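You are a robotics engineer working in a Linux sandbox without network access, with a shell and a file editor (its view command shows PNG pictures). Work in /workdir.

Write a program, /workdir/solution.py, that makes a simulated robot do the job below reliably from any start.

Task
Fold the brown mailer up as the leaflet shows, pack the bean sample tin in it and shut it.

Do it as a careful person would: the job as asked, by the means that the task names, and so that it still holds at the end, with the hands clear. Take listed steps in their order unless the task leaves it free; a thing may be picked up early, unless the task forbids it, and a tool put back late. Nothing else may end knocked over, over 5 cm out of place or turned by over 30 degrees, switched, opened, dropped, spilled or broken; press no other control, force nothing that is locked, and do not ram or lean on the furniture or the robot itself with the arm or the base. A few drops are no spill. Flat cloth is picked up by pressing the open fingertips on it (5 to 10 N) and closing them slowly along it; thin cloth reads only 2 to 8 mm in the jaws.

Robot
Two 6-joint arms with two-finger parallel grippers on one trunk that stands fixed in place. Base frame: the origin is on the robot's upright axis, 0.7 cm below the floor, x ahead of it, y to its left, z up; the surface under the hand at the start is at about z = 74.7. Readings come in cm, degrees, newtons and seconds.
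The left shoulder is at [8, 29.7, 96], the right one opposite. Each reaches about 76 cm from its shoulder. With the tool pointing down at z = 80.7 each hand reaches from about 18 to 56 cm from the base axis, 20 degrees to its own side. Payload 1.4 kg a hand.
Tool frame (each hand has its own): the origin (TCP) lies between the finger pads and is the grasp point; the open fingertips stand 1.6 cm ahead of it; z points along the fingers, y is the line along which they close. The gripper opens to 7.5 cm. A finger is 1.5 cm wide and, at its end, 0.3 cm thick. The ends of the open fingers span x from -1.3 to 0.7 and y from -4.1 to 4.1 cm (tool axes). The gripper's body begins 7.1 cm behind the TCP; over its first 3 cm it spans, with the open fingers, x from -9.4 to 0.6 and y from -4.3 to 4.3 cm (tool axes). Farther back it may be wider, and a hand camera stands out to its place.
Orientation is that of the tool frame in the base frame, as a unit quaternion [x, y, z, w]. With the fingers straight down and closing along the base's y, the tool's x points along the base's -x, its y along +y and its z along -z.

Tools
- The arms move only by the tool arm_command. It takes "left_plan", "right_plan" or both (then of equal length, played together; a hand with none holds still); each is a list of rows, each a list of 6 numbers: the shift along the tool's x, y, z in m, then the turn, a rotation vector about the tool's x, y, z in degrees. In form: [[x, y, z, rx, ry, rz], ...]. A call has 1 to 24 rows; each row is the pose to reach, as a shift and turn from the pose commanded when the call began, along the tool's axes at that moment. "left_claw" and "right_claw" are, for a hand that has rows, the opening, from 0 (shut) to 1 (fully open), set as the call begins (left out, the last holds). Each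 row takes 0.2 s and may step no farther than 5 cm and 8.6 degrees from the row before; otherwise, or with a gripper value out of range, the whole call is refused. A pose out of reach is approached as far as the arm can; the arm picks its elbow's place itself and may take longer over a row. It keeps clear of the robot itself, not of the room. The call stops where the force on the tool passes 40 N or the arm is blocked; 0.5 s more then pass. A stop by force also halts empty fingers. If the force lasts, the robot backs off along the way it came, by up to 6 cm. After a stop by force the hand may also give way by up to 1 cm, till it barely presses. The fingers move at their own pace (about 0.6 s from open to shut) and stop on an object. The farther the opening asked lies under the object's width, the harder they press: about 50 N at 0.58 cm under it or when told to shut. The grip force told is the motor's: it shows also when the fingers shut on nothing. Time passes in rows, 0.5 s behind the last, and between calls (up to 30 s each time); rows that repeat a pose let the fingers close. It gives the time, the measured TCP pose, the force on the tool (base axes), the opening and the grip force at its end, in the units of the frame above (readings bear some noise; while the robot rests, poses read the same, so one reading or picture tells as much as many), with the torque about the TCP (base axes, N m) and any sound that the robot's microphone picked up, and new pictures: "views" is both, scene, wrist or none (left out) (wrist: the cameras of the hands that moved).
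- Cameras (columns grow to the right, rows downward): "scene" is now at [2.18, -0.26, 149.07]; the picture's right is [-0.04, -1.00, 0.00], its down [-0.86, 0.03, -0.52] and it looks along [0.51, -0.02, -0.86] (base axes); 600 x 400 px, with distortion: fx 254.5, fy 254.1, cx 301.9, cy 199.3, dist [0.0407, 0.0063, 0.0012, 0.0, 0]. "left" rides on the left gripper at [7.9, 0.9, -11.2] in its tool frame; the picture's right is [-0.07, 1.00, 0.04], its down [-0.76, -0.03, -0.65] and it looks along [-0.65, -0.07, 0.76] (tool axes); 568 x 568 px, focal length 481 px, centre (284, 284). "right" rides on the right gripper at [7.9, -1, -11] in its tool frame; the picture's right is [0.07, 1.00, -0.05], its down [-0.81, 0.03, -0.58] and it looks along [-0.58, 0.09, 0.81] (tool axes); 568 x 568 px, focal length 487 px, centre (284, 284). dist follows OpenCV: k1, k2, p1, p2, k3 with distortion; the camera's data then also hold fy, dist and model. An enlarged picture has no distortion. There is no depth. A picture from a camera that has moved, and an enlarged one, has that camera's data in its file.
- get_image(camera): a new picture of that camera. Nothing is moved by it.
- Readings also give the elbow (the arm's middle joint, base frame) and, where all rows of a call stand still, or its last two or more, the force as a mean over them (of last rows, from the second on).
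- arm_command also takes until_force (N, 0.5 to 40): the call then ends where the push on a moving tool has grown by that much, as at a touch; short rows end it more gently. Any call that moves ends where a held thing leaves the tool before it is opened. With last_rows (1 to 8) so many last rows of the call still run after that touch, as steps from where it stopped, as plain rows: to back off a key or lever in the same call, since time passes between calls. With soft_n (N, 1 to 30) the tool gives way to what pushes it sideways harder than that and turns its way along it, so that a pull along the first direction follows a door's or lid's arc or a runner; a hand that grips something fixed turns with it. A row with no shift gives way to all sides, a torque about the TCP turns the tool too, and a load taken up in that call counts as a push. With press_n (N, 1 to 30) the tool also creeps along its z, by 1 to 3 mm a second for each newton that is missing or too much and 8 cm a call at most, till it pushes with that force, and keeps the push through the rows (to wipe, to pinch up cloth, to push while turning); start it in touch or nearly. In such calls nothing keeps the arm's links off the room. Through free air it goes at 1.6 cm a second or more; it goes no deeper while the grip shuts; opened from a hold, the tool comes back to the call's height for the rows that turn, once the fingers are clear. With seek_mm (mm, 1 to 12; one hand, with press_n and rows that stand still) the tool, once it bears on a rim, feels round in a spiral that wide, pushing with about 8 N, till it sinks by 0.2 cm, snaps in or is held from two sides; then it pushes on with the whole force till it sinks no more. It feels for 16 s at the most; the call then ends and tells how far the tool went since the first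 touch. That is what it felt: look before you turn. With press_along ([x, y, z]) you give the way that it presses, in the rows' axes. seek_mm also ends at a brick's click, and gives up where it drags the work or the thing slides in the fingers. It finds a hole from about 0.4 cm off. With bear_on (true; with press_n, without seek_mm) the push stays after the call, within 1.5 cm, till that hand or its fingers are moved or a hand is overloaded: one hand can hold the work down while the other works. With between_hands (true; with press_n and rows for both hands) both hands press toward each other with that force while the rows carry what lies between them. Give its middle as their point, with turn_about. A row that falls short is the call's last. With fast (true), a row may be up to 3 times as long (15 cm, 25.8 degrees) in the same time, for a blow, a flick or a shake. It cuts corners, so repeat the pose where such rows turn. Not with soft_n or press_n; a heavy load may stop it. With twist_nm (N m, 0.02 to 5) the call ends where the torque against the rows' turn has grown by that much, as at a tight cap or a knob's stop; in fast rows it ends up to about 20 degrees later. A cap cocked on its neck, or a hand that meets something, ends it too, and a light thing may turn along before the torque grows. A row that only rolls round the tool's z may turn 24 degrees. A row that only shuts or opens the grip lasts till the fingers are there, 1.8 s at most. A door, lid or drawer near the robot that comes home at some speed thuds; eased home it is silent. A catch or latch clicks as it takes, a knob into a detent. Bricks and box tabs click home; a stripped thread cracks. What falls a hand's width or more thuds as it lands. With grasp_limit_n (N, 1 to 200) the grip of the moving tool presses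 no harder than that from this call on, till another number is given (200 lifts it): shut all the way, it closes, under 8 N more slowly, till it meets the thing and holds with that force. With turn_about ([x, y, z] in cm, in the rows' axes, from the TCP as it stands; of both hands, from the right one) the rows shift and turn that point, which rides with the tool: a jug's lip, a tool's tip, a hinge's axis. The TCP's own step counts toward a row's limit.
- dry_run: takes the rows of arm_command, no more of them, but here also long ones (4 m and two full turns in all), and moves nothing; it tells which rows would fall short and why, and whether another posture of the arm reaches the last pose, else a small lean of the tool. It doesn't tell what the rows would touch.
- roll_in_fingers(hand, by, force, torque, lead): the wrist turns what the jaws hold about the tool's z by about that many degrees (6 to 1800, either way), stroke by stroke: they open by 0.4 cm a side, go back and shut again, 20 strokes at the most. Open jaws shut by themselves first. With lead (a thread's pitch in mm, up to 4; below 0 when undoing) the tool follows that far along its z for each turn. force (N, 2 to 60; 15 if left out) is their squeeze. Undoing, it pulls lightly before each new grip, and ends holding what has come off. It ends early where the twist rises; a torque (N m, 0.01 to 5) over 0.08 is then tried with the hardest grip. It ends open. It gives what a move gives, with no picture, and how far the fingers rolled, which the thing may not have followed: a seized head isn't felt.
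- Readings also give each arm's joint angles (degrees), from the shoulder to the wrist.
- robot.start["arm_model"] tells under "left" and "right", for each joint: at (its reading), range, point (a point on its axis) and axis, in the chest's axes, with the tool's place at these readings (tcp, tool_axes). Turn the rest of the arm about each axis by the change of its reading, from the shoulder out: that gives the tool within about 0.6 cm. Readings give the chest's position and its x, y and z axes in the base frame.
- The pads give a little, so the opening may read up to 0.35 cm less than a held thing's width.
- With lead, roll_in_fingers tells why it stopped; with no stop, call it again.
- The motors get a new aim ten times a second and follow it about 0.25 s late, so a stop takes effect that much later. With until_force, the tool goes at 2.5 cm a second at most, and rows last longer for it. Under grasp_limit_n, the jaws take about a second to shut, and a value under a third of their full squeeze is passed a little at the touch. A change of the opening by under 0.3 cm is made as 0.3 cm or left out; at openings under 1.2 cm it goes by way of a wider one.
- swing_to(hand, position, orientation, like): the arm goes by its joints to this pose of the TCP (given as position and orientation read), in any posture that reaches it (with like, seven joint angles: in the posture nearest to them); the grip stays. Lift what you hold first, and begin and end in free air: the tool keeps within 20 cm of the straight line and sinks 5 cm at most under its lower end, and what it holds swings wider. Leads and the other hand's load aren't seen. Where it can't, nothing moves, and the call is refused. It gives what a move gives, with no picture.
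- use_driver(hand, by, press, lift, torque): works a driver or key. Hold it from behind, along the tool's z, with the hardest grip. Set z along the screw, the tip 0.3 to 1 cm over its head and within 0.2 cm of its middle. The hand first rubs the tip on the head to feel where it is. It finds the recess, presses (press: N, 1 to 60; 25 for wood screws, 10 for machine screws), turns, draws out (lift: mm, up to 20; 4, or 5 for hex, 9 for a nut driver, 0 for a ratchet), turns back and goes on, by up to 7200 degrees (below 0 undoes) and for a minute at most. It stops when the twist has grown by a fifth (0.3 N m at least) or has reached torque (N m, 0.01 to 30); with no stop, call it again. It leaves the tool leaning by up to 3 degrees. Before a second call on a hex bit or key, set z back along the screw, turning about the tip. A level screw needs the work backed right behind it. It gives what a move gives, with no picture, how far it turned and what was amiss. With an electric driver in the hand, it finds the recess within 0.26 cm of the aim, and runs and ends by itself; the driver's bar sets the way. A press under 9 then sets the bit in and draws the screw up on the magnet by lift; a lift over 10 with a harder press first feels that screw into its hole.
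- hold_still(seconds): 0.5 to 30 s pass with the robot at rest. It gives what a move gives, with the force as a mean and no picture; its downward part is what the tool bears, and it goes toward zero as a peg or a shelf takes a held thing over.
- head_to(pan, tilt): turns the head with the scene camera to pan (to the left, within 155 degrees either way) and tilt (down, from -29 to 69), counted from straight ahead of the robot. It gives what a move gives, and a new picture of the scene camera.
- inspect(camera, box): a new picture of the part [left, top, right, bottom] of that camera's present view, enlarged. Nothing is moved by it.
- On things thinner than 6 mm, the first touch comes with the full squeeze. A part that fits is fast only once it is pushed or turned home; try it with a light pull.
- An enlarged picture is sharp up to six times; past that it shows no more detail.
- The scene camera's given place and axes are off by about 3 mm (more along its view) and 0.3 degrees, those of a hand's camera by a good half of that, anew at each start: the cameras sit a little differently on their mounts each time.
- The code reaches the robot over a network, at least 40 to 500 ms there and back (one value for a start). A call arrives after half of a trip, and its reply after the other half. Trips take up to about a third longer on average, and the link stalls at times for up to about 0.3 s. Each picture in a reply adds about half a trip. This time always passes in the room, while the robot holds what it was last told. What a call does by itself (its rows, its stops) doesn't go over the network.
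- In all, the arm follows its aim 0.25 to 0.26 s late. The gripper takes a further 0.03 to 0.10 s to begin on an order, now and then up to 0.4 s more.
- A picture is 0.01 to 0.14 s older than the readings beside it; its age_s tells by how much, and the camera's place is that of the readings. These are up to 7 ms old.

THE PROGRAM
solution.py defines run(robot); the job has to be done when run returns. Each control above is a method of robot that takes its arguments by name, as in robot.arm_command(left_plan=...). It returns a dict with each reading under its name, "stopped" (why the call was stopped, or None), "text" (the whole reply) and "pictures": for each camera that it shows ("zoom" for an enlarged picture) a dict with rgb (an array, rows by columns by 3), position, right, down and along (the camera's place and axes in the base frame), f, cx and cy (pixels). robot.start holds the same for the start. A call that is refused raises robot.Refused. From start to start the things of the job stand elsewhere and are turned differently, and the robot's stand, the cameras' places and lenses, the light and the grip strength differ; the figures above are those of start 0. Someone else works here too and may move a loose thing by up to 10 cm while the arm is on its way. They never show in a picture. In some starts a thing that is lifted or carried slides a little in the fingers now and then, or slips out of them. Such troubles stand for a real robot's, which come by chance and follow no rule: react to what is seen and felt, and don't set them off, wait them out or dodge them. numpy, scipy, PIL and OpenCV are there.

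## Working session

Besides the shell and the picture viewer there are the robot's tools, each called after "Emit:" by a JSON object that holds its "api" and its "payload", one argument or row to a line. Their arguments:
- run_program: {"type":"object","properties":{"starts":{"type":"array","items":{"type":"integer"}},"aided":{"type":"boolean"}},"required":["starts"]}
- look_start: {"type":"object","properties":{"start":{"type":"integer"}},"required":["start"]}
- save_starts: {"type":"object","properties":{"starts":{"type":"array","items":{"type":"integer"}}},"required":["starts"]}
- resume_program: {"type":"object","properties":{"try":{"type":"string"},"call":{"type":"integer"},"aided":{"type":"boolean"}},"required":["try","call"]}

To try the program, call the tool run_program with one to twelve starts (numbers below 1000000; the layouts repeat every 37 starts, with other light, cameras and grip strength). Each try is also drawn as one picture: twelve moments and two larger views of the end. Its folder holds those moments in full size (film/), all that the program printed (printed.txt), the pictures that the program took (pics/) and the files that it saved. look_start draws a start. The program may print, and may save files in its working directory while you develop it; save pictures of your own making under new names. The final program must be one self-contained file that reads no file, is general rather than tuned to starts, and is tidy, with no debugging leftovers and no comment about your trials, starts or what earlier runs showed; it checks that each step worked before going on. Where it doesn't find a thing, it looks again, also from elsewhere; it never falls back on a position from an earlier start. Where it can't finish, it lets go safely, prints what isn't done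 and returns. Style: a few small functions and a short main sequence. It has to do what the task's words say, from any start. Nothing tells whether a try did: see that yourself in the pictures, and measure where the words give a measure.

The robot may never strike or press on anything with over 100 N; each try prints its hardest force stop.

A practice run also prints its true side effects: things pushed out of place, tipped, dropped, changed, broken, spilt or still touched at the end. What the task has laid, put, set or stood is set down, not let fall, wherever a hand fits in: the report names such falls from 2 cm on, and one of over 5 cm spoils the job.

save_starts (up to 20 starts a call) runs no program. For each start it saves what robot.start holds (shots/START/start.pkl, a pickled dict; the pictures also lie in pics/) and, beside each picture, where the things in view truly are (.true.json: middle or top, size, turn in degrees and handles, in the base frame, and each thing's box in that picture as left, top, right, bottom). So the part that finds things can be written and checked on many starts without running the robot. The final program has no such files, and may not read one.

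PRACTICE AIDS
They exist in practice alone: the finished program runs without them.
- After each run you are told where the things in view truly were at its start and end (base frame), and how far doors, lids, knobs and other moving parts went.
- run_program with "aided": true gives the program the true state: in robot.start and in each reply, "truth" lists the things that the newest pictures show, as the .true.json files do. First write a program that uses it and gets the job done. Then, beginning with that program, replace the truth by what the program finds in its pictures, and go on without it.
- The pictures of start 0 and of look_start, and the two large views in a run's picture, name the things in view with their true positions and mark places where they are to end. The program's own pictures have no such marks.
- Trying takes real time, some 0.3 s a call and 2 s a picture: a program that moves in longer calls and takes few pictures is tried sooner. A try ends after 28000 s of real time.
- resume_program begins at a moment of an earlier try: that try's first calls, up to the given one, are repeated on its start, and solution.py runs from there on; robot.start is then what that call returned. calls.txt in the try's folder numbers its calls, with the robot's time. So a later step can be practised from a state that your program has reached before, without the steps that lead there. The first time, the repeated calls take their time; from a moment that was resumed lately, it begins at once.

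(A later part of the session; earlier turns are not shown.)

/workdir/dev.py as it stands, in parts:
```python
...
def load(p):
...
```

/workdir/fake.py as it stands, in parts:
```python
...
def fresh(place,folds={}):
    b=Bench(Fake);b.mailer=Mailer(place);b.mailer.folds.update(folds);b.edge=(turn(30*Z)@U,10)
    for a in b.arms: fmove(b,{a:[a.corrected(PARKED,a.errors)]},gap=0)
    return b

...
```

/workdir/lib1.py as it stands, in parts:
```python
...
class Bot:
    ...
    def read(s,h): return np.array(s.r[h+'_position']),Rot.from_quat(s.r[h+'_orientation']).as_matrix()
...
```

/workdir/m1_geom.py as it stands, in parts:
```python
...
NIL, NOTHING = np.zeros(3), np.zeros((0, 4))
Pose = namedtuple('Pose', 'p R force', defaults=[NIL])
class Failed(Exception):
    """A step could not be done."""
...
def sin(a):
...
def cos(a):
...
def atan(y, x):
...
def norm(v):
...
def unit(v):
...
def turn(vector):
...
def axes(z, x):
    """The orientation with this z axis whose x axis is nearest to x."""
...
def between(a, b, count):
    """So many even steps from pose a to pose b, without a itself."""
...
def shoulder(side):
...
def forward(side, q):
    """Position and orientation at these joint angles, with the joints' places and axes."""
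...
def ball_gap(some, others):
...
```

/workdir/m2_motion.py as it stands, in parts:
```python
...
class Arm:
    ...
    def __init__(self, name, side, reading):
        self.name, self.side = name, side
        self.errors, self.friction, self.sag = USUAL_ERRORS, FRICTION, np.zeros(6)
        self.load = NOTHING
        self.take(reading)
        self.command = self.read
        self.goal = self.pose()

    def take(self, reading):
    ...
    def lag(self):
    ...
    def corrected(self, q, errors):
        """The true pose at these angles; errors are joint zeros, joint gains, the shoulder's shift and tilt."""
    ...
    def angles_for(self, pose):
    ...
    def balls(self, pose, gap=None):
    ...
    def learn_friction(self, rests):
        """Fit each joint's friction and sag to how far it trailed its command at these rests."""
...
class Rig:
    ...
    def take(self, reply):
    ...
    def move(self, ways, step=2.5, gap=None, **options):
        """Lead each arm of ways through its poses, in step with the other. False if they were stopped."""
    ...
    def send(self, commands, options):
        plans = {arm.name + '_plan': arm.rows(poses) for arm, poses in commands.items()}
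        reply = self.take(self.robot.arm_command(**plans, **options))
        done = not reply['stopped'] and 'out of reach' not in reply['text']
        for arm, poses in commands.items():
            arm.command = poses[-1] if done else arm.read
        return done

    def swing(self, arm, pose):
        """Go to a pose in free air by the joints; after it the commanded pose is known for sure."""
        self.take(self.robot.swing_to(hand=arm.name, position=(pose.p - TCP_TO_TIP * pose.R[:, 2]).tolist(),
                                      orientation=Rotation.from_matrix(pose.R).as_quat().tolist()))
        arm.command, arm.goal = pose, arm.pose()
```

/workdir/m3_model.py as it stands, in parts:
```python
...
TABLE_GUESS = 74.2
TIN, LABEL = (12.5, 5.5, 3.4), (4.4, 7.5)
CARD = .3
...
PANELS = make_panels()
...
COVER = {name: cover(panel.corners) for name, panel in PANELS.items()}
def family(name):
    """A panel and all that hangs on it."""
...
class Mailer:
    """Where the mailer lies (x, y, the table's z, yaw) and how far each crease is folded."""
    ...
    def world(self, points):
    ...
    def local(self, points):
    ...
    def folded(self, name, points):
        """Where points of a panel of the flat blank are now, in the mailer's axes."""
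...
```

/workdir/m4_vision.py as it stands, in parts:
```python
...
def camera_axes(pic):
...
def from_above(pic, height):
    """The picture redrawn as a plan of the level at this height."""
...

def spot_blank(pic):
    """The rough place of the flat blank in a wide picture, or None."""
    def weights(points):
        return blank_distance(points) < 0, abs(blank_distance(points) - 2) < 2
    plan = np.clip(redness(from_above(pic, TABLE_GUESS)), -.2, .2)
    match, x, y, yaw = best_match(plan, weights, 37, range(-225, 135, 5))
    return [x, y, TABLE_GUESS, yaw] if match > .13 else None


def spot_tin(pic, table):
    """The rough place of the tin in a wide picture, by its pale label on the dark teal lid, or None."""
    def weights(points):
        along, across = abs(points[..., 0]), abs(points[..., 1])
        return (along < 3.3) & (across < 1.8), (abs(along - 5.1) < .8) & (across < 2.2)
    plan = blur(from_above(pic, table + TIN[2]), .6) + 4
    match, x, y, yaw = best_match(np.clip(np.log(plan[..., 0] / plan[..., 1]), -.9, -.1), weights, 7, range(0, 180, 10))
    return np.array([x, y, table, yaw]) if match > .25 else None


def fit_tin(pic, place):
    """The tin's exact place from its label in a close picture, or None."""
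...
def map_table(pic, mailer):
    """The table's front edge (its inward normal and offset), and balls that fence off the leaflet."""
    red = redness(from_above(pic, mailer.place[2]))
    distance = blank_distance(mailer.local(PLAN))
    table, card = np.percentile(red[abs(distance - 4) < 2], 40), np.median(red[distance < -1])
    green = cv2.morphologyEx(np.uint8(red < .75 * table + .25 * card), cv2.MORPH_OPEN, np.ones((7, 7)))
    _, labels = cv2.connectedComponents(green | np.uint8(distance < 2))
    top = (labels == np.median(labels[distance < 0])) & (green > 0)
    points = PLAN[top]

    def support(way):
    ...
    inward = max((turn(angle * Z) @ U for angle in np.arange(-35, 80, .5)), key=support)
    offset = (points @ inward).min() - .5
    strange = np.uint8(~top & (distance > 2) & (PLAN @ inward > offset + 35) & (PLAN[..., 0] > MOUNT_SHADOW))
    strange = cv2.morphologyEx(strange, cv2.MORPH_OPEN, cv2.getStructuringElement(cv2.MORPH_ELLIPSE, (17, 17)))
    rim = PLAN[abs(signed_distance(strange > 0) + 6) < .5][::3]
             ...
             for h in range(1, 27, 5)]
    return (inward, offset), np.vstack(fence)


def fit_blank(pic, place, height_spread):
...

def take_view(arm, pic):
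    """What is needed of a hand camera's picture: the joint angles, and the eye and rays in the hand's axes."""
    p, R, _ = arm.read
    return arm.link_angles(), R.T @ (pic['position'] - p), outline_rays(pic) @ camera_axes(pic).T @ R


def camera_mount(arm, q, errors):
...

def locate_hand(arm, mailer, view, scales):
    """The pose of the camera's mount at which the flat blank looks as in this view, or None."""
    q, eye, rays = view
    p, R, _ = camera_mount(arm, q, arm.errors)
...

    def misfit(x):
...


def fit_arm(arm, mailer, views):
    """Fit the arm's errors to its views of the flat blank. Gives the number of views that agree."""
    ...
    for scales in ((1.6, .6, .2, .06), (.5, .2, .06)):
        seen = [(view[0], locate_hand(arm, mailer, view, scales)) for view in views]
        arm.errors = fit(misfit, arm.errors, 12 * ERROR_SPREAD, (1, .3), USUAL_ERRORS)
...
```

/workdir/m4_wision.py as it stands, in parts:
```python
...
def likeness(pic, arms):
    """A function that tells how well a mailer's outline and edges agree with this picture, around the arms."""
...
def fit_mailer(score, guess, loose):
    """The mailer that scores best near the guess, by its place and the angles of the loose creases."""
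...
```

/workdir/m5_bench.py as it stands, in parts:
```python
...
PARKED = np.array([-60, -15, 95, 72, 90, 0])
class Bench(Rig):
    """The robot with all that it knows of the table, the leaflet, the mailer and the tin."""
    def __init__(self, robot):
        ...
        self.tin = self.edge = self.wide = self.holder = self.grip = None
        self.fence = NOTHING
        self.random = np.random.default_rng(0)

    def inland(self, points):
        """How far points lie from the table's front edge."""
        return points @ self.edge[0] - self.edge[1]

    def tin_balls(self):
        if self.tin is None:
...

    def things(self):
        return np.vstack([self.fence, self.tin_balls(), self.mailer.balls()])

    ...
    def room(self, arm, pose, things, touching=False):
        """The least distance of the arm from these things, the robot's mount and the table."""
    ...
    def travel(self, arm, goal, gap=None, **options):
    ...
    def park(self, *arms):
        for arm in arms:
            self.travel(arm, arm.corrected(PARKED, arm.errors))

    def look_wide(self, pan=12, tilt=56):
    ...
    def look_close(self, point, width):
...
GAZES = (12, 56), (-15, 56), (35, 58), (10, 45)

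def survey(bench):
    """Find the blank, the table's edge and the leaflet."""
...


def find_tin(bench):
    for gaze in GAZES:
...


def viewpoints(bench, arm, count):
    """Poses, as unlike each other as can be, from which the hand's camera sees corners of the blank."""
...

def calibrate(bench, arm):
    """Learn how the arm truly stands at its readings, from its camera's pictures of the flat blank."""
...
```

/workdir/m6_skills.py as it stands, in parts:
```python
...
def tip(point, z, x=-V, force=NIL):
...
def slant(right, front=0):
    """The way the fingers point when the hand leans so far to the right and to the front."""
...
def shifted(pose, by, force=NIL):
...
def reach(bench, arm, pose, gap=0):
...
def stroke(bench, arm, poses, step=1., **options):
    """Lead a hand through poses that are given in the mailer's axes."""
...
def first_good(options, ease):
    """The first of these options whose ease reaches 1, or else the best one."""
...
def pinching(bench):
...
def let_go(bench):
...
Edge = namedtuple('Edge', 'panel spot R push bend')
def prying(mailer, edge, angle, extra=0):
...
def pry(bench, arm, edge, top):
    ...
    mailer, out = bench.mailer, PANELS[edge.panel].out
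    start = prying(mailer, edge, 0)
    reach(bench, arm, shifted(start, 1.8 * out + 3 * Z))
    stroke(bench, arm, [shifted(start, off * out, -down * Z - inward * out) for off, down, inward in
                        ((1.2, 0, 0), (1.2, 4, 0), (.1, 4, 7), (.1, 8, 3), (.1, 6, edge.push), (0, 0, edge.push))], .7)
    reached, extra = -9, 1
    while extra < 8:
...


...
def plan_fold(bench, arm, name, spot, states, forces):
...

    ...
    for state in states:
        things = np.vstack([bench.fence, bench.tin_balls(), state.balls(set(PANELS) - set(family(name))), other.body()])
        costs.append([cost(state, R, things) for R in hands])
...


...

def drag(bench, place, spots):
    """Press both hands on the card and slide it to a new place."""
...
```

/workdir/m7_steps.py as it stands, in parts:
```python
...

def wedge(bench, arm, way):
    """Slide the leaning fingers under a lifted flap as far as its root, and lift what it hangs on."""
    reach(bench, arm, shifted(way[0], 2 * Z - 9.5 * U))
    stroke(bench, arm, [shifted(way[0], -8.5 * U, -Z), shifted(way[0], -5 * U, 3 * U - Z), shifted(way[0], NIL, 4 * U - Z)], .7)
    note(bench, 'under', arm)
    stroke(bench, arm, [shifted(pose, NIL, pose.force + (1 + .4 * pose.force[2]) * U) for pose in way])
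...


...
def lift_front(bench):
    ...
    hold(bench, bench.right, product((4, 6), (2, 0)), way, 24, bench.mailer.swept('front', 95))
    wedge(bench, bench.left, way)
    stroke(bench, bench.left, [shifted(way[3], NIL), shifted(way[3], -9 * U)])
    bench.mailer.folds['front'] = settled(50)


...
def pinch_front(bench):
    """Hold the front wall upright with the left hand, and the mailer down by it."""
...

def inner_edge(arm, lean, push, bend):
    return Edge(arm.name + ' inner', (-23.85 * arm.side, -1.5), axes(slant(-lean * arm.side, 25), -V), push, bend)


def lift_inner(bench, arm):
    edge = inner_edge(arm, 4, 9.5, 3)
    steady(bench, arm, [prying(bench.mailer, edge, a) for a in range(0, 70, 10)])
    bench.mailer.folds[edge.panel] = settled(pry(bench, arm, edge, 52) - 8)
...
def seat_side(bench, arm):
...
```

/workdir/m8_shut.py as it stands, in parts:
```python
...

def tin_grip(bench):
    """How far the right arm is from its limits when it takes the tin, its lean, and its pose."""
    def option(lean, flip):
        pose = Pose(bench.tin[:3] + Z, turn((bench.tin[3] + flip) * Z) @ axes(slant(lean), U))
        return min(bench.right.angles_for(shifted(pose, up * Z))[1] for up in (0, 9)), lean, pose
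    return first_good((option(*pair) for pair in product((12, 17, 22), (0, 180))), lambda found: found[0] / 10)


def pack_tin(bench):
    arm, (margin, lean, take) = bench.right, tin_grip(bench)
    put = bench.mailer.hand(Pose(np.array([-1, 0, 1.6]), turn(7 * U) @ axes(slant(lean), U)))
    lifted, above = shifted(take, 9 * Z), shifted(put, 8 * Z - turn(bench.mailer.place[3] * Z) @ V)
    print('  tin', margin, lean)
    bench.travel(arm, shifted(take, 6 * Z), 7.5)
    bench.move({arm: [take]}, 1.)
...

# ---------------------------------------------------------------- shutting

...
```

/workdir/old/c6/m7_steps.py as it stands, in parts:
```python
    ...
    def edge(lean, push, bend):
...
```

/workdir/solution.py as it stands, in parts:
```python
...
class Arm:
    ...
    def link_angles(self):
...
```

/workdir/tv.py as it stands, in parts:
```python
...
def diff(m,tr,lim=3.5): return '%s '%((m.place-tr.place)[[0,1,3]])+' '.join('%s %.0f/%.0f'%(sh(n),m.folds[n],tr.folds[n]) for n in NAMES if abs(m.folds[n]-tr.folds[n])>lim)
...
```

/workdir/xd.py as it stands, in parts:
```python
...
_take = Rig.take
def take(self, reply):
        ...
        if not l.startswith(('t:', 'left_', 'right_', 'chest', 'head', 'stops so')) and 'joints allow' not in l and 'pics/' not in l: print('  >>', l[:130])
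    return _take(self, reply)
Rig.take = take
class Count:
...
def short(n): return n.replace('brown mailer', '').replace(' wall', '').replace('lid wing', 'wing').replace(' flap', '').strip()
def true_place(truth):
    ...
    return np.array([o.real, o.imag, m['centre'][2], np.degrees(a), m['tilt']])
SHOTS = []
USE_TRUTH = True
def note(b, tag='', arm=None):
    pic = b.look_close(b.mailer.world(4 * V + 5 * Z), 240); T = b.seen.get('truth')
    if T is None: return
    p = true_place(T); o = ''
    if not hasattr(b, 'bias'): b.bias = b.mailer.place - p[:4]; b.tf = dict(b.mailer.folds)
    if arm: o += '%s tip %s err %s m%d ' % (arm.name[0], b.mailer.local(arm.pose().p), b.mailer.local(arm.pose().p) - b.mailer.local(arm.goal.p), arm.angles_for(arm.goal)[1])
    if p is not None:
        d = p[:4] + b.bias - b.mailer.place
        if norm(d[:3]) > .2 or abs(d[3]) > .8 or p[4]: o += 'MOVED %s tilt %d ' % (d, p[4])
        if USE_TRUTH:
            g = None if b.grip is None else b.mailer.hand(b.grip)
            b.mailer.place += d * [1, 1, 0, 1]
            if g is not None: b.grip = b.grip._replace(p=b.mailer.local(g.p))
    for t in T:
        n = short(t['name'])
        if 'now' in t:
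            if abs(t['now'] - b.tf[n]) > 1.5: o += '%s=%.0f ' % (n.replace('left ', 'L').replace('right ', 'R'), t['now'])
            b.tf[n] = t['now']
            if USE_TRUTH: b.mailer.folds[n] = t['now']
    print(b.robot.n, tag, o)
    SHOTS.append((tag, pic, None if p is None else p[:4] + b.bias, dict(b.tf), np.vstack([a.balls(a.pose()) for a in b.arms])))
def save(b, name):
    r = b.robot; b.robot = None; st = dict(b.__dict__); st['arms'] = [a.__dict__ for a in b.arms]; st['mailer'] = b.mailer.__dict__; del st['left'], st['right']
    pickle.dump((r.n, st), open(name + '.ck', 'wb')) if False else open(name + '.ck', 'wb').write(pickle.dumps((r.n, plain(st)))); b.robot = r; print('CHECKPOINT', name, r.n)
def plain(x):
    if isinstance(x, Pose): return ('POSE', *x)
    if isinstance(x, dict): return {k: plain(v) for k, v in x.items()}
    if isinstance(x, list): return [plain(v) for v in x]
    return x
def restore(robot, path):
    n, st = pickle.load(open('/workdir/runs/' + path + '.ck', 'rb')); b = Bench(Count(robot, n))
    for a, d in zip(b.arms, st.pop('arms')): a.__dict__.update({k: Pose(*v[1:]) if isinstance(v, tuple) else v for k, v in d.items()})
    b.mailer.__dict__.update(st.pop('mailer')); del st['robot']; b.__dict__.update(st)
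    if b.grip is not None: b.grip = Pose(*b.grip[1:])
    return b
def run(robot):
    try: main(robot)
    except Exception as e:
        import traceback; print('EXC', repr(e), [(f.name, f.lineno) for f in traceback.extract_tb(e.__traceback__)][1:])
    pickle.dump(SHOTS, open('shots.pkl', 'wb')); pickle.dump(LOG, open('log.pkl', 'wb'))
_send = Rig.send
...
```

```bash
cd /workdir && python3 - <<'E'
s=open('m6_skills.py').read()
s=s[:s.index('def drag(bench')].rstrip()+'\n'
s=s.replace('''    start = prying(mailer, edge, 0)
    reach(bench, arm, shifted(start, 1.8 * out + 3 * Z))
    stroke(bench, arm, [shifted(start, off * out, -down * Z - inward * out) for off, down, inward in
''','''    start = prying(mailer, edge, 0)
    seat = Z if bench.inland(mailer.world(start.p)) > 0 else Z / 8
    reach(bench, arm, shifted(start, 1.8 * out + 3 * Z))
    stroke(bench, arm, [shifted(start, off * out, -down * seat - inward * out) for off, down, inward in
''')
open('m6_skills.py','w').write(s)

s=open('m7_steps.py').read()
s=s.replace('''def wedge(bench, arm, way):
    """Slide the leaning fingers under a lifted flap as far as its root, and lift what it hangs on."""
    reach(bench, arm, shifted(way[0], 2 * Z - 9.5 * U))
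    stroke(bench, arm, [shifted(way[0], -8.5 * U, -Z), shifted(way[0], -5 * U, 3 * U - Z), shifted(way[0], NIL, 4 * U - Z)], .7)
''','''def wedge(bench, arm, entry, way):
    """Slide the leaning fingers under a lifted flap as far as its root, and lift what it hangs on."""
    reach(bench, arm, shifted(entry, 2 * Z - .5 * U))
    stroke(bench, arm, [shifted(entry, NIL, -Z), shifted(between(entry, way[0], 5)[1], NIL, 3 * U - Z),
                        shifted(way[0], NIL, 4 * U - Z)], .7)
''')
s=s.replace("""    wedge(bench, bench.left, way)
    stroke(bench, bench.left, [shifted(way[3]""","""    wedge(bench, bench.left, shifted(way[0], -8.5 * U), way)
    stroke(bench, bench.left, [shifted(way[3]""")
s=s.replace("""    wedge(bench, bench.left, way)
    stroke(bench, bench.left, [shifted(pose, NIL) for pose in way[:6:-1]] + [shifted(way[7], -10 * U)], 2)
""","""    wedge(bench, bench.left, tip(way[0].p - 7.5 * U, slant(-32, 32)), way)
    stroke(bench, bench.left, [shifted(pose, NIL) for pose in way[:6:-1]] + [tip(way[7].p - 8 * U, slant(-32, 32))], 2)
""")
s=s.replace('''def inner_edge(arm, lean, push, bend):
    return Edge(arm.name + ' inner', (-23.85 * arm.side, -1.5),''','''def inner_edge(arm, lean, push, bend, along=-1.5):
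    return Edge(arm.name + ' inner', (-23.85 * arm.side, along),''')
s=s.replace('''    edge = inner_edge(arm, 4, 9.5, 3)
''','''    edge = first_good((inner_edge(arm, 4, 9.5, 3, along) for along in (-1.5, 1.5, -5.4, 5.4)),
                      lambda edge: abs(bench.inland(bench.mailer.world(np.array([*edge.spot, 0]))) - .2) / 1.7)
''')
open('m7_steps.py','w').write(s)

s=open('m3_model.py').read()
s+='''
    def footprint(self):
        points = self.world(np.vstack([self.folded(name, COVER[name][::2]) for name in PANELS]) * (U + V) + TIN[2] / 2 * Z)
        return np.column_stack([points, np.full(len(points), CARD)])


def tin_balls(place):
    if place is None:
        return NOTHING
    points = np.array(list(product(np.linspace(-4.8, 4.8, 5), (-1.3, 1.3), [TIN[2] / 2])))
    return np.column_stack([place[:3] + points @ turn(place[3] * Z).T, np.full(len(points), 2.)])
'''
open('m3_model.py','w').write(s)

s=open('m5_bench.py').read()
a=s.index("    def tin_balls");b=s.index("    def things")
s=s[:a]+s[b:]
s=s.replace("self.tin_balls()","tin_balls(self.tin)")
s=s.replace("""            self.travel(arm, arm.corrected(PARKED, arm.errors))
""","""            if max(abs(arm.q - PARKED)) > 6:
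                self.travel(arm, arm.corrected(PARKED, arm.errors))
            if arm.unsure:
                self.swing(arm, Pose(*forward(arm.side, PARKED)[:2]))
""")
a=s.index("def calibrate")
s=s[:a]+'''def calibrate(bench, arm, count):
    """Learn how the arm truly stands at its readings, from its camera's pictures of the flat blank."""
    rests = []
    for pose in viewpoints(bench, arm, count):
        bench.travel(arm, pose)
        bench.take(bench.robot.hold_still(seconds=.5))
        rests.append((arm.q, arm.lag()))
        arm.views.append(take_view(arm, bench.mailer, bench.robot.get_image(camera=arm.name)['pictures'][arm.name]))
    arm.learn_friction(rests)
    agreeing = fit_arm(arm)
    print('  calibrated', arm.name, agreeing, len(arm.views))
    bench.park(arm)
    return agreeing
'''
a=s.index("def survey");b=s.index("def find_tin")
s=s[:a]+'''def find_blank(bench, height_spread=.001):
    for gaze in GAZES:
        place = spot_blank(bench.look_wide(*gaze), bench.mailer.place[2])
        if place is not None:
            place, support = fit_blank(bench.look_close(Mailer(place).world(6 * V), 240), place, height_spread)
            if support > 120:
                bench.mailer = Mailer(place)
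                return
    raise Failed('the flat mailer was not found')


def survey(bench):
    """Find the blank, the table's edge, the leaflet and the tin."""
    bench.move({arm: [Pose(*forward(arm.side, q)[:2]) for q in np.linspace(arm.q, [arm.q[0], *PARKED[1:]], 4)]
                for arm in bench.arms}, step=4)
    bench.park(*bench.arms)
    find_blank(bench, 1.5)
    bench.edge, bench.fence = map_table(bench.wide, bench.mailer)
    find_tin(bench)


'''+s[b:]
open('m5_bench.py','w').write(s)

s=open('m6_skills.py').read();s=s.replace("bench.tin_balls()","tin_balls(bench.tin)");open('m6_skills.py','w').write(s)

s=open('m4_vision.py').read()
s=s.replace("def spot_blank(pic):","def spot_blank(pic, table):").replace("from_above(pic, TABLE_GUESS)","from_above(pic, table)").replace("[x, y, TABLE_GUESS, yaw]","[x, y, table, yaw]")
s=s.replace("def take_view(arm, pic):","def take_view(arm, mailer, pic):").replace("@ camera_axes(pic).T @ R\n","@ camera_axes(pic).T @ R, mailer\n")
s=s.replace("def locate_hand(arm, mailer, view, scales):","def locate_hand(arm, view, scales):").replace("q, eye, rays = view","q, eye, rays, mailer = view")
s=s.replace("def fit_arm(arm, mailer, views):","def fit_arm(arm):").replace("locate_hand(arm, mailer, view, scales)) for view in views]","locate_hand(arm, view, scales)) for view in arm.views]")
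open('m4_vision.py','w').write(s)

s=open('m2_motion.py').read()
s=s.replace("self.load = NOTHING","self.load, self.views, self.unsure = NOTHING, [], False")
s=s.replace("""            arm.command = poses[-1] if done else arm.read
""","""            arm.command, arm.unsure = poses[-1] if done else arm.read, arm.unsure or not done
""").replace("arm.command, arm.goal = pose, arm.pose()","arm.command, arm.goal, arm.unsure = pose, arm.pose(), False")
open('m2_motion.py','w').write(s)
E
cat > m6_tidy.py <<'E'


# ---------------------------------------------------------------- making room

LEFT_HAND_ROOM = np.array([[-27, 17, 13, 4], [-26, 20, 21, 4], [-33.6, 2.4, 7.6, 2], [-38, 0, 16, 4], [-35, -2, 8, 4]])
RIGHT_HAND_ROOM = np.array([[28, -2, 2, 7], [33, -2, 2, 7]])


def placed(mailer, balls):
    return np.column_stack([mailer.world(balls[:, :3]), balls[:, 3]])


def choose_station(bench):
    """Where the blank should lie: on the table, in reach of both arms, and with room beside the leaflet."""
    def cost(place):
        mailer = Mailer(place)
        *inland, brink = bench.inland(mailer.world(np.array([[17, 0, 0], [11, -7, 0], [-18, -10, 0], [24, -1.5, 0]])))
        lacks = [2.5 - ball_gap(mailer.footprint(), bench.fence), 3 - ball_gap(placed(mailer, LEFT_HAND_ROOM), bench.fence),
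                 3 - min(inland), (3 - max(brink, -brink * .8 if brink > -3 else 2.4)) / 2]
        return np.sum(np.clip(lacks, 0, None) ** 2) + np.sum(((mailer.place - [41, 5, place[2], -90]) / [2, 9, 1, 5]) ** 2)
    return np.array(min(product((40, 41, 42), range(-7, 17), [bench.mailer.place[2]], (-93, -90, -88)), key=cost))


def slide_path(start, goal, clearance):
    """Places along the table from start to goal, by a detour if the straight way has too little clearance."""
    def path(shift, share):
        via = (start + goal) / 2 + [*shift, 0, share * (goal[3] - start[3])]
        return np.vstack([np.linspace(start, via, 6)[:-1], np.linspace(via, goal, 6)])
    wanted = min(1.5, clearance(start), clearance(goal)) - .5
    return first_good((path(*option) for option in product(sorted(product(range(-12, 13, 4), repeat=2), key=norm), (0, .4, -.4))),
                      lambda places: min(map(clearance, places)) - wanted + 1)


def blank_path(bench, station, things):
    return slide_path(bench.mailer.place, station,
                      lambda place: min(ball_gap(Mailer(place).footprint(), things), bench.inland(place[:3]) - 9))


def sliding(places, spot, R, force):
    """The poses of a fingertip that bears on a spot of a thing and slides it through these places."""
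    points = np.array([Mailer(place).world(np.array(spot)) for place in places])
    pulls = [NIL, *(.42 * step / max(norm(step), .02) for step in np.diff(points, axis=0))]
    return ([Pose(points[0] + 3 * Z, R), Pose(points[0], R)] + [Pose(p, R, force * (pull - Z)) for p, pull in zip(points, pulls)]
            + [Pose(points[-1], R, -force * Z), Pose(points[-1], R), Pose(points[-1] + 3 * Z, R)])


def way_ease(bench, arm, way):
    return min(min(arm.angles_for(pose)[1] / 10, bench.room(arm, pose, bench.fence, True) / 2.5, bench.inland(pose.p) / 2)
               for pose in way[::2])


def slide(bench, ways):
    for arm, way in ways.items():
        bench.travel(arm, way[0], 0)
    if not bench.move(ways, 1.):
        raise Failed('a hand was stopped while it slid something')
    bench.park(*ways)


def drag_blank(bench, station):
    """Press both hands on the blank and slide it a part of its way to the station."""
    places = blank_path(bench, station, bench.things())
    places = places[abs(places[:, 3] - places[0, 3]) < 42]
    spots = [(u, v, CARD) for u, v in [*product((0, 7, -7), (0, 9.5, 19, -9.5, 28)), *product((14, -14, 21, -21), [0])]]

    def ways(arm):
        found = [first_good((sliding(places, spot, axes(turn(-90 * Z) @ slant(-20 * arm.side, front), -U), 12)
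                             for front in (15, 0, 30)), lambda way: way_ease(bench, arm, way)) for spot in spots]
        return [(way, min(1, way_ease(bench, arm, way))) for way in found]

    def merit(pair):
        (left, a), (right, b) = pair
        gap = min(ball_gap(bench.left.balls(left[k]), bench.right.balls(right[k])) for k in (0, -1))
        return (30 * min(a, b, gap / 9) - abs(norm(left[1].p - right[1].p) - 22)
                - norm(bench.mailer.local((left[1].p + right[1].p) / 2) - 5 * V) / 2)
    (left, _), (right, _) = best = max(product(*map(ways, bench.arms)), key=merit)
    print('  drag', places[-1], bench.mailer.local(left[1].p), bench.mailer.local(right[1].p), round(merit(best)))
    slide(bench, {bench.left: left, bench.right: right})


def slide_tin(bench, keep_out):
    """Press a fingertip on the tin and slide it towards the right arm, to a place outside these balls."""
    card = np.vstack([bench.mailer.footprint(), bench.fence])
    goals = [np.array([x, y, *bench.tin[2:]]) for x, y in product(range(30, 76, 2), range(-44, 16, 2))]
    goals = [goal for goal in goals if bench.inland(tin_balls(goal)[:, :3]).min() > 3 and ball_gap(tin_balls(goal), keep_out) > 1.5]
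    goals.sort(key=lambda goal: abs(norm(goal[:2] - shoulder(-1)[:2]) - 42) + norm(goal - bench.tin) / 2)

    def ways():
        for goal in goals[:40:4]:
            places = slide_path(bench.tin, goal, lambda place: min(ball_gap(tin_balls(place), card), bench.inland(place[:3]) - 3))
            for lean, arm, roll in product((15, 30, 45, 58), bench.arms[::-1], (0, 80, -80)):
                out = unit((places[5, :3] - shoulder(arm.side)) * (U + V))
                yield arm, sliding(places, TIN[2] * Z, axes(sin(lean) * out - cos(lean) * Z, -out) @ turn(roll * Z), 10)
    arm, way = first_good(ways(), lambda option: way_ease(bench, *option) / 1.5)
    print('  slide', arm.name, way[1].p, way[-2].p, way[0].R[:, 2], round(way_ease(bench, arm, way), 1))
    slide(bench, {arm: way})
E
cat > m9_main.py <<'E'


# ---------------------------------------------------------------- the job

def look(bench):
    """Take the free hands out of the way and see how the mailer stands."""
    if bench.holder and not pinching(bench):
        let_go(bench)
    bench.park(*(arm for arm in bench.arms if arm is not bench.holder))
    loose = [name for name in NAMES[1:] if name not in bench.locked]
    pic = bench.look_close(bench.mailer.world(3 * V + 5 * Z), 180)
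    score = likeness(pic, np.vstack([arm.balls(arm.pose()) for arm in bench.arms]))
    bench.mailer = checked(bench, pic, fit_mailer(score, bench.mailer, loose))


def recover(bench):
    """Let go of everything, and take both hands away."""
    for _ in range(3):
        try:
            for arm in sorted(bench.arms, key=lambda arm: arm is bench.holder):
                if arm is bench.holder:
                    let_go(bench)
                elif bench.room(arm, arm.pose(), bench.things()) < 3:
                    bench.move({arm: [shifted(arm.pose(), -back * arm.pose().R[:, 2]) for back in (0, 0, 0, 6)]}, 1.5,
                               gap=arm.gap + 1.5 * (arm.gap > .1))
                arm.load = NOTHING
            bench.park(*bench.arms)
            return
        except (Failed, bench.robot.Refused) as trouble:
            print('While letting go:', trouble)


def ensure(bench, aim, done, step, tries=3, check=look, needed=True):
    """Do a step and check it, again and again till its aim is reached."""
    for _ in range(tries):
        if done():
            return
        begin(bench, aim)
        try:
            step()
            check(bench)
        except (Failed, bench.robot.Refused) as trouble:
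            print(f'Trying to {aim}: {trouble}')
            recover(bench)
            check(bench)
    if needed and not done():
        raise Failed(f'could not {aim}')


def fold(bench, name, low, step, *args, high=125, unless=lambda: False, **options):
    ensure(bench, f'fold the {name}', lambda: unless() or low < bench.mailer.folds[name] < high,
           lambda: step(bench, *args), **options)


def make_room(bench):
    survey(bench)
    for arm in bench.arms:
        calibrate(bench, arm, 5)
    station = choose_station(bench)
    keep_out = np.vstack([*(Mailer(place).footprint()[::2] for place in blank_path(bench, station, bench.fence)[2:]),
                          Mailer(station).footprint() + [0, 0, 0, 1.5], placed(Mailer(station), RIGHT_HAND_ROOM)])
    print('station', station, 'blank', bench.mailer.place, 'tin', bench.tin, 'edge %.0f %.0f' % (atan(*bench.edge[0][1::-1]), bench.edge[1]))
    ensure(bench, 'slide the tin aside', lambda: ball_gap(tin_balls(bench.tin), keep_out) > -.5,
           lambda: slide_tin(bench, keep_out), 4, find_tin)
    ensure(bench, 'turn the blank to face the robot', lambda: max(abs(bench.mailer.place - station) / [.9, 1.2, 9, 2]) < 1,
           lambda: drag_blank(bench, station), 8, find_blank)
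    find_blank(bench, 1.5)
    for arm in bench.arms:
        arm.views = []
        calibrate(bench, arm, 11)


def raise_walls(bench):
    def past(name, angle):
        return lambda: bench.mailer.folds[name] > angle
    fold(bench, 'left front ear', 9, lift_ear, unless=past('front', 12), tries=4)
    fold(bench, 'front', 14, lift_front)
    fold(bench, 'front', 40, raise_front)
    fold(bench, 'left wing', 9, lift_wing, unless=past('back', 20), tries=4)
    fold(bench, 'back', 22, lift_lid)
    fold(bench, 'back', 55, swing_lid)
    fold(bench, 'back', 80, raise_back)


def fold_side(bench, arm):
    outer, top, inner = family(arm.name + ' outer')
    fold(bench, arm.name + ' back ear', 78, fold_ear, arm, 'back')
    if arm is bench.right:
        ensure(bench, 'hold the front wall upright', lambda: pinching(bench), lambda: pinch_front(bench))
    fold(bench, arm.name + ' front ear', 78, fold_ear, arm, 'front')
    if arm is bench.right:
        fold(bench, 'back', 86, nudge_back, needed=False)
    else:
        fold(bench, 'left wing', -40, flatten_wing, high=5, needed=False)
    fold(bench, inner, 10, lift_inner, arm, tries=4)
    fold(bench, outer, 32, raise_side, arm)
    fold(bench, outer, 80, roll_side, arm, tries=1)
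    if bench.holder:
        let_go(bench)
    bench.park(*bench.arms)
    seat_side(bench, arm)
    bench.locked |= {'front', 'back', arm.name + ' front ear', arm.name + ' back ear', outer, top, inner}
    bench.mailer.folds.update(dict.fromkeys(bench.locked, 90))
    look(bench)


def shut(bench):
    for arm in bench.arms[::-1]:
        fold(bench, arm.name + ' wing', 80, fold_wing, arm)
    fold(bench, 'lid', 30, lower_lid)
    fold(bench, 'tuck', 80, tuck_in)
    fold(bench, 'lid', 85, press_lid)
E
python3 - <<'E'
s=open('/workdir/m8_shut.py').read()
a=s.index('def tin_grip');b=s.index('def pack_tin')
s=s[:a]+'''def tin_grip(bench):
    """The ease with which the right hand can take the tin, its lean, and its pose."""
    things = np.vstack([bench.fence, bench.mailer.balls()])

    def option(tilt, lean, flip):
        pose = Pose(bench.tin[:3] + (1 + abs(tilt) / 40) * Z,
                    turn((bench.tin[3] + flip) * Z) @ turn(tilt * U) @ axes(slant(lean), U))
        margin = min(bench.right.angles_for(shifted(pose, up * Z))[1] for up in (0, 6))
        return min(margin / 8, ball_gap(bench.right.balls(pose, 7.5), things) / 1.5), lean, pose
    return first_good((option(*each) for each in product((0, 8, -8, 15, -15), (15, 8, 22), (0, 180))), lambda found: found[0])


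'''+s[b:]
s=s.replace("shifted(take, 9 * Z)","shifted(take, 6 * Z)")
open('/workdir/m8_shut.py','w').write(s)
E
cat > t2.py <<'E'
exec(open('/workdir/fake.py').read())
LAY=pickle.load(open('lay2.pkl','rb'));L1=pickle.load(open('lay.pkl','rb'))
for s in (1,3,6,9,12,16,17,18): LAY[s]=(*L1[s][:3],NOTHING)
BOX={n:90 for n in PANELS if n.split()[-1] in ('front','back','ear','outer','top','inner')}
_s=slide
def slide(b,ways):
    _s(b,ways)
    if len(ways)==1: b.tin=np.r_[list(ways.values())[0][-1].p[:2],b.tin[2:]]
for s in (map(int,sys.argv[1:]) if len(sys.argv)>1 else LAY):
    pl,tin,e,fe=LAY[s];t=time.time()
    b=fresh(pl);b.tin=tin;b.edge=e;b.fence=fe;st=choose_station(b);m=Mailer(st)
    print(s,st,'lid %.1f hand %.1f brink %.1f'%(ball_gap(m.footprint(),fe),ball_gap(placed(m,LEFT_HAND_ROOM),fe),b.inland(m.world(np.array([24,-1.5,0])))),'%.0fs'%(time.time()-t))
    keep_out = np.vstack([*(Mailer(place).footprint()[::2] for place in blank_path(b, st, b.fence)[2:]),Mailer(st).footprint() + [0, 0, 0, 1.5], placed(Mailer(st), RIGHT_HAND_ROOM)])
    try:
        if ball_gap(tin_balls(b.tin),keep_out)<-.5: slide_tin(b,keep_out)
        for k in range(5):
            if norm(b.mailer.place-st)<.5:break
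            P=blank_path(b,st,b.things());drag_blank(b,st);b.mailer=Mailer(P[abs(P[:,3]-P[0,3])<42][-1])
        b.mailer.folds.update(BOX);g=tin_grip(b)[0]
        if g<1: slide_tin(b,b.mailer.footprint()+[0,0,0,2]);print('  grip %.1f -> %.1f'%(g,tin_grip(b)[0]),'%.0fs'%(time.time()-t))
    except Failed as x: print(x)
E
python3 t2.py
```

```text
0 [ 41.    5.   74.8 -90. ] lid 2.5 hand 22.9 brink 17.6 0s
  slide right [ 40.4 -21.3  78.2] [ 46.  -42.   78.2] [ 0.3 -0.  -1. ] 3.5
  drag [ 41.    5.   74.8 -90. ] [-7.   9.5  0.3] [14.   0.   0.3] 27
2 [ 41.   15.   74.2 -90. ] lid 11.9 hand 4.3 brink -3.9 0s
  slide left [63.4 22.1 77.6] [ 68.  -10.   77.6] [ 0.8 -0.3 -0.5] 0.8
  drag [ 41.   15.   74.2 -90. ] [-7.   9.5  0.3] [14.   0.   0.3] 27
  slide right [ 68.  -10.   77.6] [58.  -6.  77.6] [ 0.7  0.3 -0.7] 1.6
  grip -2.5 -> 1.3 2s
4 [ 41.    5.   73.6 -90. ] lid 7.3 hand 3.9 brink 4.0 0s
  drag [ 37.9   7.9  73.6 -54. ] [-7.   9.5  0.3] [14.   0.   0.3] 27
  drag [ 41.    5.   73.6 -90. ] [-7.   9.5  0.3] [14.   0.   0.3] 27
5 [ 41.   -1.   73.7 -88. ] lid 8.6 hand 2.8 brink 2.5 0s
  slide right [ 61.6 -13.5  77.1] [ 58.  -26.   77.1] [ 0.5  0.1 -0.9] 1.9
  drag [ 40.   -0.1  73.7 -87.2] [-7.   9.5  0.3] [14.   0.   0.3] 27
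  drag [ 41.   -1.   73.7 -88. ] [-7.   9.5  0.3] [14.  -0.   0.3] 27
8 [ 41.    0.   73.3 -90. ] lid 2.7 hand 4.1 brink 3.2 0s
  drag [ 35.7   0.5  73.3 -76.3] [-7.   9.5  0.3] [14.  -0.   0.3] 27
   ! [] MOUNT 0.4
  drag [ 41.    0.   73.3 -90. ] [-14.    0.    0.3] [7.  9.5 0.3] 27
11 [ 41.    5.   74.2 -90. ] lid 14.5 hand 10.0 brink -3.3 0s
  slide right [62.7  9.  77.6] [ 58.  -20.   77.6] [ 0.8  0.3 -0.5] 1.6
  drag [ 38.8   5.3  74.2 -79.8] [-7.   9.5  0.3] [14.  -0.   0.3] 27
  drag [ 41.    5.   74.2 -90. ] [-14.    0.    0.3] [7.  9.5 0.3] 27
13 [ 40.   -1.   74.4 -88. ] lid 1.9 hand 12.0 brink 2.2 0s
  slide right [ 61.8 -21.2  77.8] [ 54.  -28.   77.8] [ 0.5  0.1 -0.9] 2.6
  drag [ 40.   -1.   74.4 -88. ] [-7.   9.5  0.3] [14.  -0.   0.3] 27
14 [ 41.    8.   74.8 -90. ] lid 9.7 hand 3.4 brink -3.3 0s
  slide right [58.8 -2.2 78.2] [ 60.  -18.   78.2] [ 0.5  0.2 -0.9] 2.9
  drag [ 41.    8.   74.8 -90. ] [-7.   9.5  0.3] [14.  -0.   0.3] 27
1 [ 41.   14.   73.4 -90. ] lid 99.0 hand 99.0 brink -2.8 0s
  slide right [69.8  0.4 76.8] [ 58.  -14.   76.8] [ 0.8  0.3 -0.5] 1.6
  drag [ 41.   16.4  73.4 -62.8] [-7.  19.   0.3] [7.  0.  0.3] 26
  drag [ 41.   14.   73.4 -90. ] [-7.   9.5  0.3] [14.   0.   0.3] 27
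3 [ 41.   5.  75. -90.] lid 99.0 hand 99.0 brink 7.3 0s
  drag [ 41.   5.  75. -90.] [-14.   -0.    0.3] [7.  9.5 0.3] 27
6 [ 41.    9.   73.2 -90. ] lid 99.0 hand 99.0 brink 2.6 0s
  drag [ 41.    9.   73.2 -90. ] [-7.   9.5  0.3] [14.  -0.   0.3] 27
9 [ 41.    3.   73.2 -90. ] lid 99.0 hand 99.0 brink -3.0 0s
  slide right [65.7  2.9 76.6] [ 58.  -22.   76.6] [ 0.7  0.2 -0.7] 1.8
  drag [ 41.    3.   73.2 -90. ] [-7.   9.5  0.3] [14.  -0.   0.3] 27
12 [ 41.    8.   73.5 -90. ] lid 99.0 hand 99.0 brink 2.6 0s
  drag [ 42.1   5.9  73.5 -72.9] [-7.   9.5  0.3] [14.  -0.   0.3] 27
  drag [ 41.    8.   73.5 -90. ] [-7.   9.5  0.3] [14.  -0.   0.3] 27
  slide right [ 73.  -34.   76.9] [ 52.  -24.   76.9] [ 0.7  0.  -0.7] 1.7
  grip -4.8 -> 5.2 2s
16 [ 41.   13.   74.1 -90. ] lid 99.0 hand 99.0 brink -4.0 0s
  slide left [66.8 13.7 77.5] [ 64.  -10.   77.5] [ 0.8 -0.4 -0.5] 1.5
  drag [ 36.5  15.1  74.1 -66. ] [-7.  19.   0.3] [ 7.  -0.   0.3] 26
  drag [ 41.   13.   74.1 -90. ] [-7.   9.5  0.3] [14.   0.   0.3] 27
  slide right [ 64.  -10.   77.5] [58.  -8.  77.5] [ 0.5  0.2 -0.9] 1.8
   ! [] r:right wing -1.2 (15/16 ball 10)
  grip -1.6 -> 1.1 2s
17 [ 41.    9.   74.5 -90. ] lid 99.0 hand 99.0 brink 2.6 0s
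  slide right [59.6 -8.2 77.9] [ 54.  -20.   77.9] [ 0.5  0.1 -0.9] 1.9
  drag [ 35.9  10.4  74.5 -49.5] [-0.  19.   0.3] [7.  0.  0.3] 25
  drag [ 41.    9.   74.5 -90. ] [-7.   9.5  0.3] [14.  -0.   0.3] 27
18 [ 41.    6.   73.9 -90. ] lid 99.0 hand 99.0 brink 3.2 0s
  slide right [ 54.8 -18.5  77.3] [ 54.  -26.   77.3] [ 0.3  0.  -1. ] 2.4
  drag [ 41.    6.   73.9 -90. ] [-7.   9.5  0.3] [14.   0.   0.3] 27
```

```bash
cd /workdir && python3 - <<'E'
s=open('m4_vision.py').read()
s=s.replace("""    offset = (points @ inward).min() - .5
""","""    offset = (points @ inward).min() - .5
    normals = np.column_stack([inward, np.cross(Z, inward)])
""").replace("return (inward, offset), np.vstack(fence)","return (normals, (points @ normals).min(0) - .5), np.vstack(fence)")
s=s.replace("The table's front edge (its inward normal and offset)","The table's front and right edges (inward normals and offsets)")
open('m4_vision.py','w').write(s)
s=open('m5_bench.py').read()
s=s.replace("return points @ self.edge[0] - self.edge[1]","return (points @ self.edge[0] - self.edge[1]).min(-1)").replace("table's front edge","table's edge")
s=s.replace("self.fence = NOTHING","self.fence, self.locked = NOTHING, set()")
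open('m5_bench.py','w').write(s)
s=open('m6_tidy.py').read()
s=s.replace("""def way_ease(bench, arm, way):
""","""def way_ease(bench, arm, way):
    things = np.vstack([bench.fence, bench.mailer.balls()])
""").replace("bench.room(arm, pose, bench.fence, True)","bench.room(arm, pose, things, True)")
open('m6_tidy.py','w').write(s)
s=open('m8_shut.py').read()
a=s.index('def pack_tin');b=s.index('# ---------------------------------------------------------------- shutting')
s=s[:a]+'''def take_tin(bench, arm, take):
    bench.travel(arm, shifted(take, 6 * Z), 7.5)
    pic = bench.robot.get_image(camera=arm.name)['pictures'][arm.name]
    seen = fit_tin(true_picture(arm, pic), bench.tin)
    print('  tin', bench.tin, seen)
    if seen is None or norm(seen[:2] - bench.tin[:2]) > .9 or abs(sin(seen[3] - bench.tin[3])) > .15:
        raise Failed('the tin is not where it was')
    take = shifted(take, (seen - bench.tin)[:3] * .7)
    if not (bench.move({arm: [take]}, 1.) and bench.move({arm: [take] * 8}, gap=0, grasp_limit_n=45)
            and abs(arm.gap - TIN[1]) < .5):
        raise Failed('the tin is not in the fingers')
    balls, bench.tin = tin_balls(bench.tin), None
    arm.load = np.column_stack([(balls[:, :3] - take.p) @ take.R, balls[:, 3]])
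    if not bench.move({arm: [shifted(take, 6 * Z)]}, 1.):
        raise Failed('the tin slipped')


def pack_tin(bench):
    arm, (ease, lean, take) = bench.right, tin_grip(bench)
    if ease < .7:
        return slide_tin(bench, bench.mailer.footprint() + [0, 0, 0, 3])
    put = Pose(np.array([-1, 0, 1.6]), turn(7 * U) @ axes(slant(lean), U))
    take_tin(bench, arm, take)
    reach(bench, arm, shifted(put, 8 * Z - V), None)
    stroke(bench, arm, [shifted(put, .7 * Z)])
    stroke(bench, arm, [shifted(put, NIL, -4 * Z)], .3)
    note(bench, 'put %.2f' % arm.gap, arm)
    arm.load = NOTHING
    stroke(bench, arm, [put] * 4, gap=6.3)
    stroke(bench, arm, [shifted(put, 8 * Z - V)], 1.5)


'''+s[b:]
open('m8_shut.py','w').write(s)
s=open('m4_vision.py').read()
s=s.replace('''def locate_hand''','''def true_picture(arm, pic):
    """A hand camera's picture with the camera's place as calibrated."""
    p, R, _ = camera_mount(arm, arm.link_angles(), arm.errors)
    R = R @ arm.read.R.T
    return {**pic, 'position': p + R @ (pic['position'] - arm.read.p), **{way: R @ pic[way] for way in ('right', 'down', 'along')}}


def locate_hand''')
open('m4_vision.py','w').write(s)
s=open('m9_main.py').read()
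s=s.replace("atan(*bench.edge[0][1::-1]), bench.edge[1])","atan(*bench.edge[0][1::-1, 0]), bench.edge[1][0])")
s=s.replace('''def shut(bench):''','''def pack(bench):
    def check(bench):
        look(bench)
        find_tin(bench)
    find_tin(bench)
    ensure(bench, 'pack the tin', lambda: norm(bench.mailer.local(bench.tin[:3])) < 5, lambda: pack_tin(bench), 7, check)
    bench.packed, bench.tin = bench.mailer.local(bench.tin[:3]), None


def shut(bench):''')
open('m9_main.py','w').write(s)
s=open('fake.py').read().replace("b.edge=(turn(30*Z)@U,10)","b.edge=((turn(30*Z)@U)[:,None],10)");open('fake.py','w').write(s)

s=open('xd.py').read()
a=s.index('SHOTS = []');b=s.index('def save')
s=s[:a]+'''SHOTS = []
USE_TRUTH = True
QUIET = True
def track(b, T):
    if not T: return
    if not hasattr(b, 'tf'): b.tf = dict.fromkeys(PANELS, 0.); b.tp = None; b.shown = dict(b.tf)
    b.fresh = set()
    for t in T:
        if 'now' in t and short(t['name']) in PANELS: b.tf[short(t['name'])] = t['now']; b.fresh.add(short(t['name']))
    p = true_place(T)
    if p is not None and (b.tp is None or len(b.fresh) > 4 or norm(p - b.tp) > .7): b.tp = p
def changes(b):
    o = ''
    for n, v in b.tf.items():
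        if abs(v - b.shown[n]) > 2.5: o += '%s=%.0f ' % (sh(n), v); b.shown[n] = v
    return o
def sh(n): return n.replace('left ', 'L').replace('right ', 'R').replace(' ear', 'E')
_print = print
def print(*a, **k):
    with open('full.txt', 'a') as f: _print(*a, **k, file=f)
    if not QUIET or str(a[0]).startswith(('EXC', 'Trying', 'While', 'Not', 'END')): _print(*a, **k)
def note(b, tag='', arm=None):
    if not hasattr(b, 'bias'): return
    o = ''
    if arm: o += '%s tip %s err %s m%d ' % (arm.name[0], b.mailer.local(arm.pose().p), b.mailer.local(arm.pose().p) - b.mailer.local(arm.goal.p), arm.angles_for(arm.goal)[1])
    d = b.tp[:4] + b.bias - b.mailer.place
    if norm(d[:3]) > .3 or abs(d[3]) > 1 or b.tp[4]: o += 'MOVED %s tilt %d ' % (d, b.tp[4])
    print('  ', b.robot.n, tag, o + changes(b))
def checked(b, pic, seen):
    if not hasattr(b, 'bias'):
        SHOTS.append((b.robot.n, pic, None, None, np.vstack([a.balls(a.pose()) for a in b.arms]), b.mailer.place, dict(b.mailer.folds), set(b.locked)))
        print('  SEE', len(SHOTS) - 1, seen.place, ' '.join('%s=%.0f' % (sh(n), v) for n, v in seen.folds.items() if abs(v) > 4 and n not in b.locked)); return seen
    track(b, b.seen.get('truth')); tr = Mailer(b.tp[:4] + b.bias, b.tf); tr.place[2] = seen.place[2]
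    SHOTS.append((b.robot.n, pic, tr.place.copy(), dict(b.tf), np.vstack([a.balls(a.pose()) for a in b.arms]), b.mailer.place, dict(b.mailer.folds), set(b.locked)))
    print('  LOOK', len(SHOTS) - 1, 'moved', (tr.place - b.mailer.place)[[0, 1, 3]], changes(b), '| vision', (seen.place - tr.place)[[0, 1, 3]],
          ' '.join('%s %.0f/%.0f' % (sh(n), seen.folds[n], v) for n, v in b.tf.items() if abs(seen.folds[n] - v) > 4.5 and n not in b.locked))
    tr.folds.update(dict.fromkeys(b.locked, 90))
    return tr if USE_TRUTH else seen
def begin(b, aim):
    if hasattr(b, 'tf') and not hasattr(b, 'bias') and aim.startswith('fold'): b.bias = b.mailer.place - b.tp[:4]; print('bias', b.bias)
    print('##', b.robot.n, aim, '%.0fs' % (time.time() - T0)); save(b, 'c%d' % b.robot.n)
T0 = time.time()
'''+s[b:]
s=s.replace("; print('CHECKPOINT', name, r.n)","").replace("st['arms'] = [a.__dict__ for a in b.arms];","st['arms'] = [{**a.__dict__, 'views': []} for a in b.arms]; st['holder'] = b.holder and b.holder.name; st['seen'] = None;")
s=s.replace("    if b.grip is not None: b.grip = Pose(*b.grip[1:])","    if b.grip is not None: b.grip = Pose(*b.grip[1:]); b.holder = getattr(b, b.holder)")
s=s.replace("    return _take(self, reply)","    track(self, reply.get('truth'))\n    return _take(self, reply)")
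s=s.replace("    pickle.dump(SHOTS,","    print('END %.0fs' % (time.time() - T0)); robot.head_to(pan=-150, tilt=-25)\n    pickle.dump(SHOTS,")
open('xd.py','w').write(s)
E
cat > x6.py <<'E'
def main(robot):
    b=Bench(Count(robot));L,R=b.arms
    make_room(b);raise_walls(b);fold_side(b,R);fold_side(b,L);pack(b);shut(b)
E
./mk x6.py; python3 -c "exec(open('/workdir/solution.py').read())"
```

```text
(no output)
```

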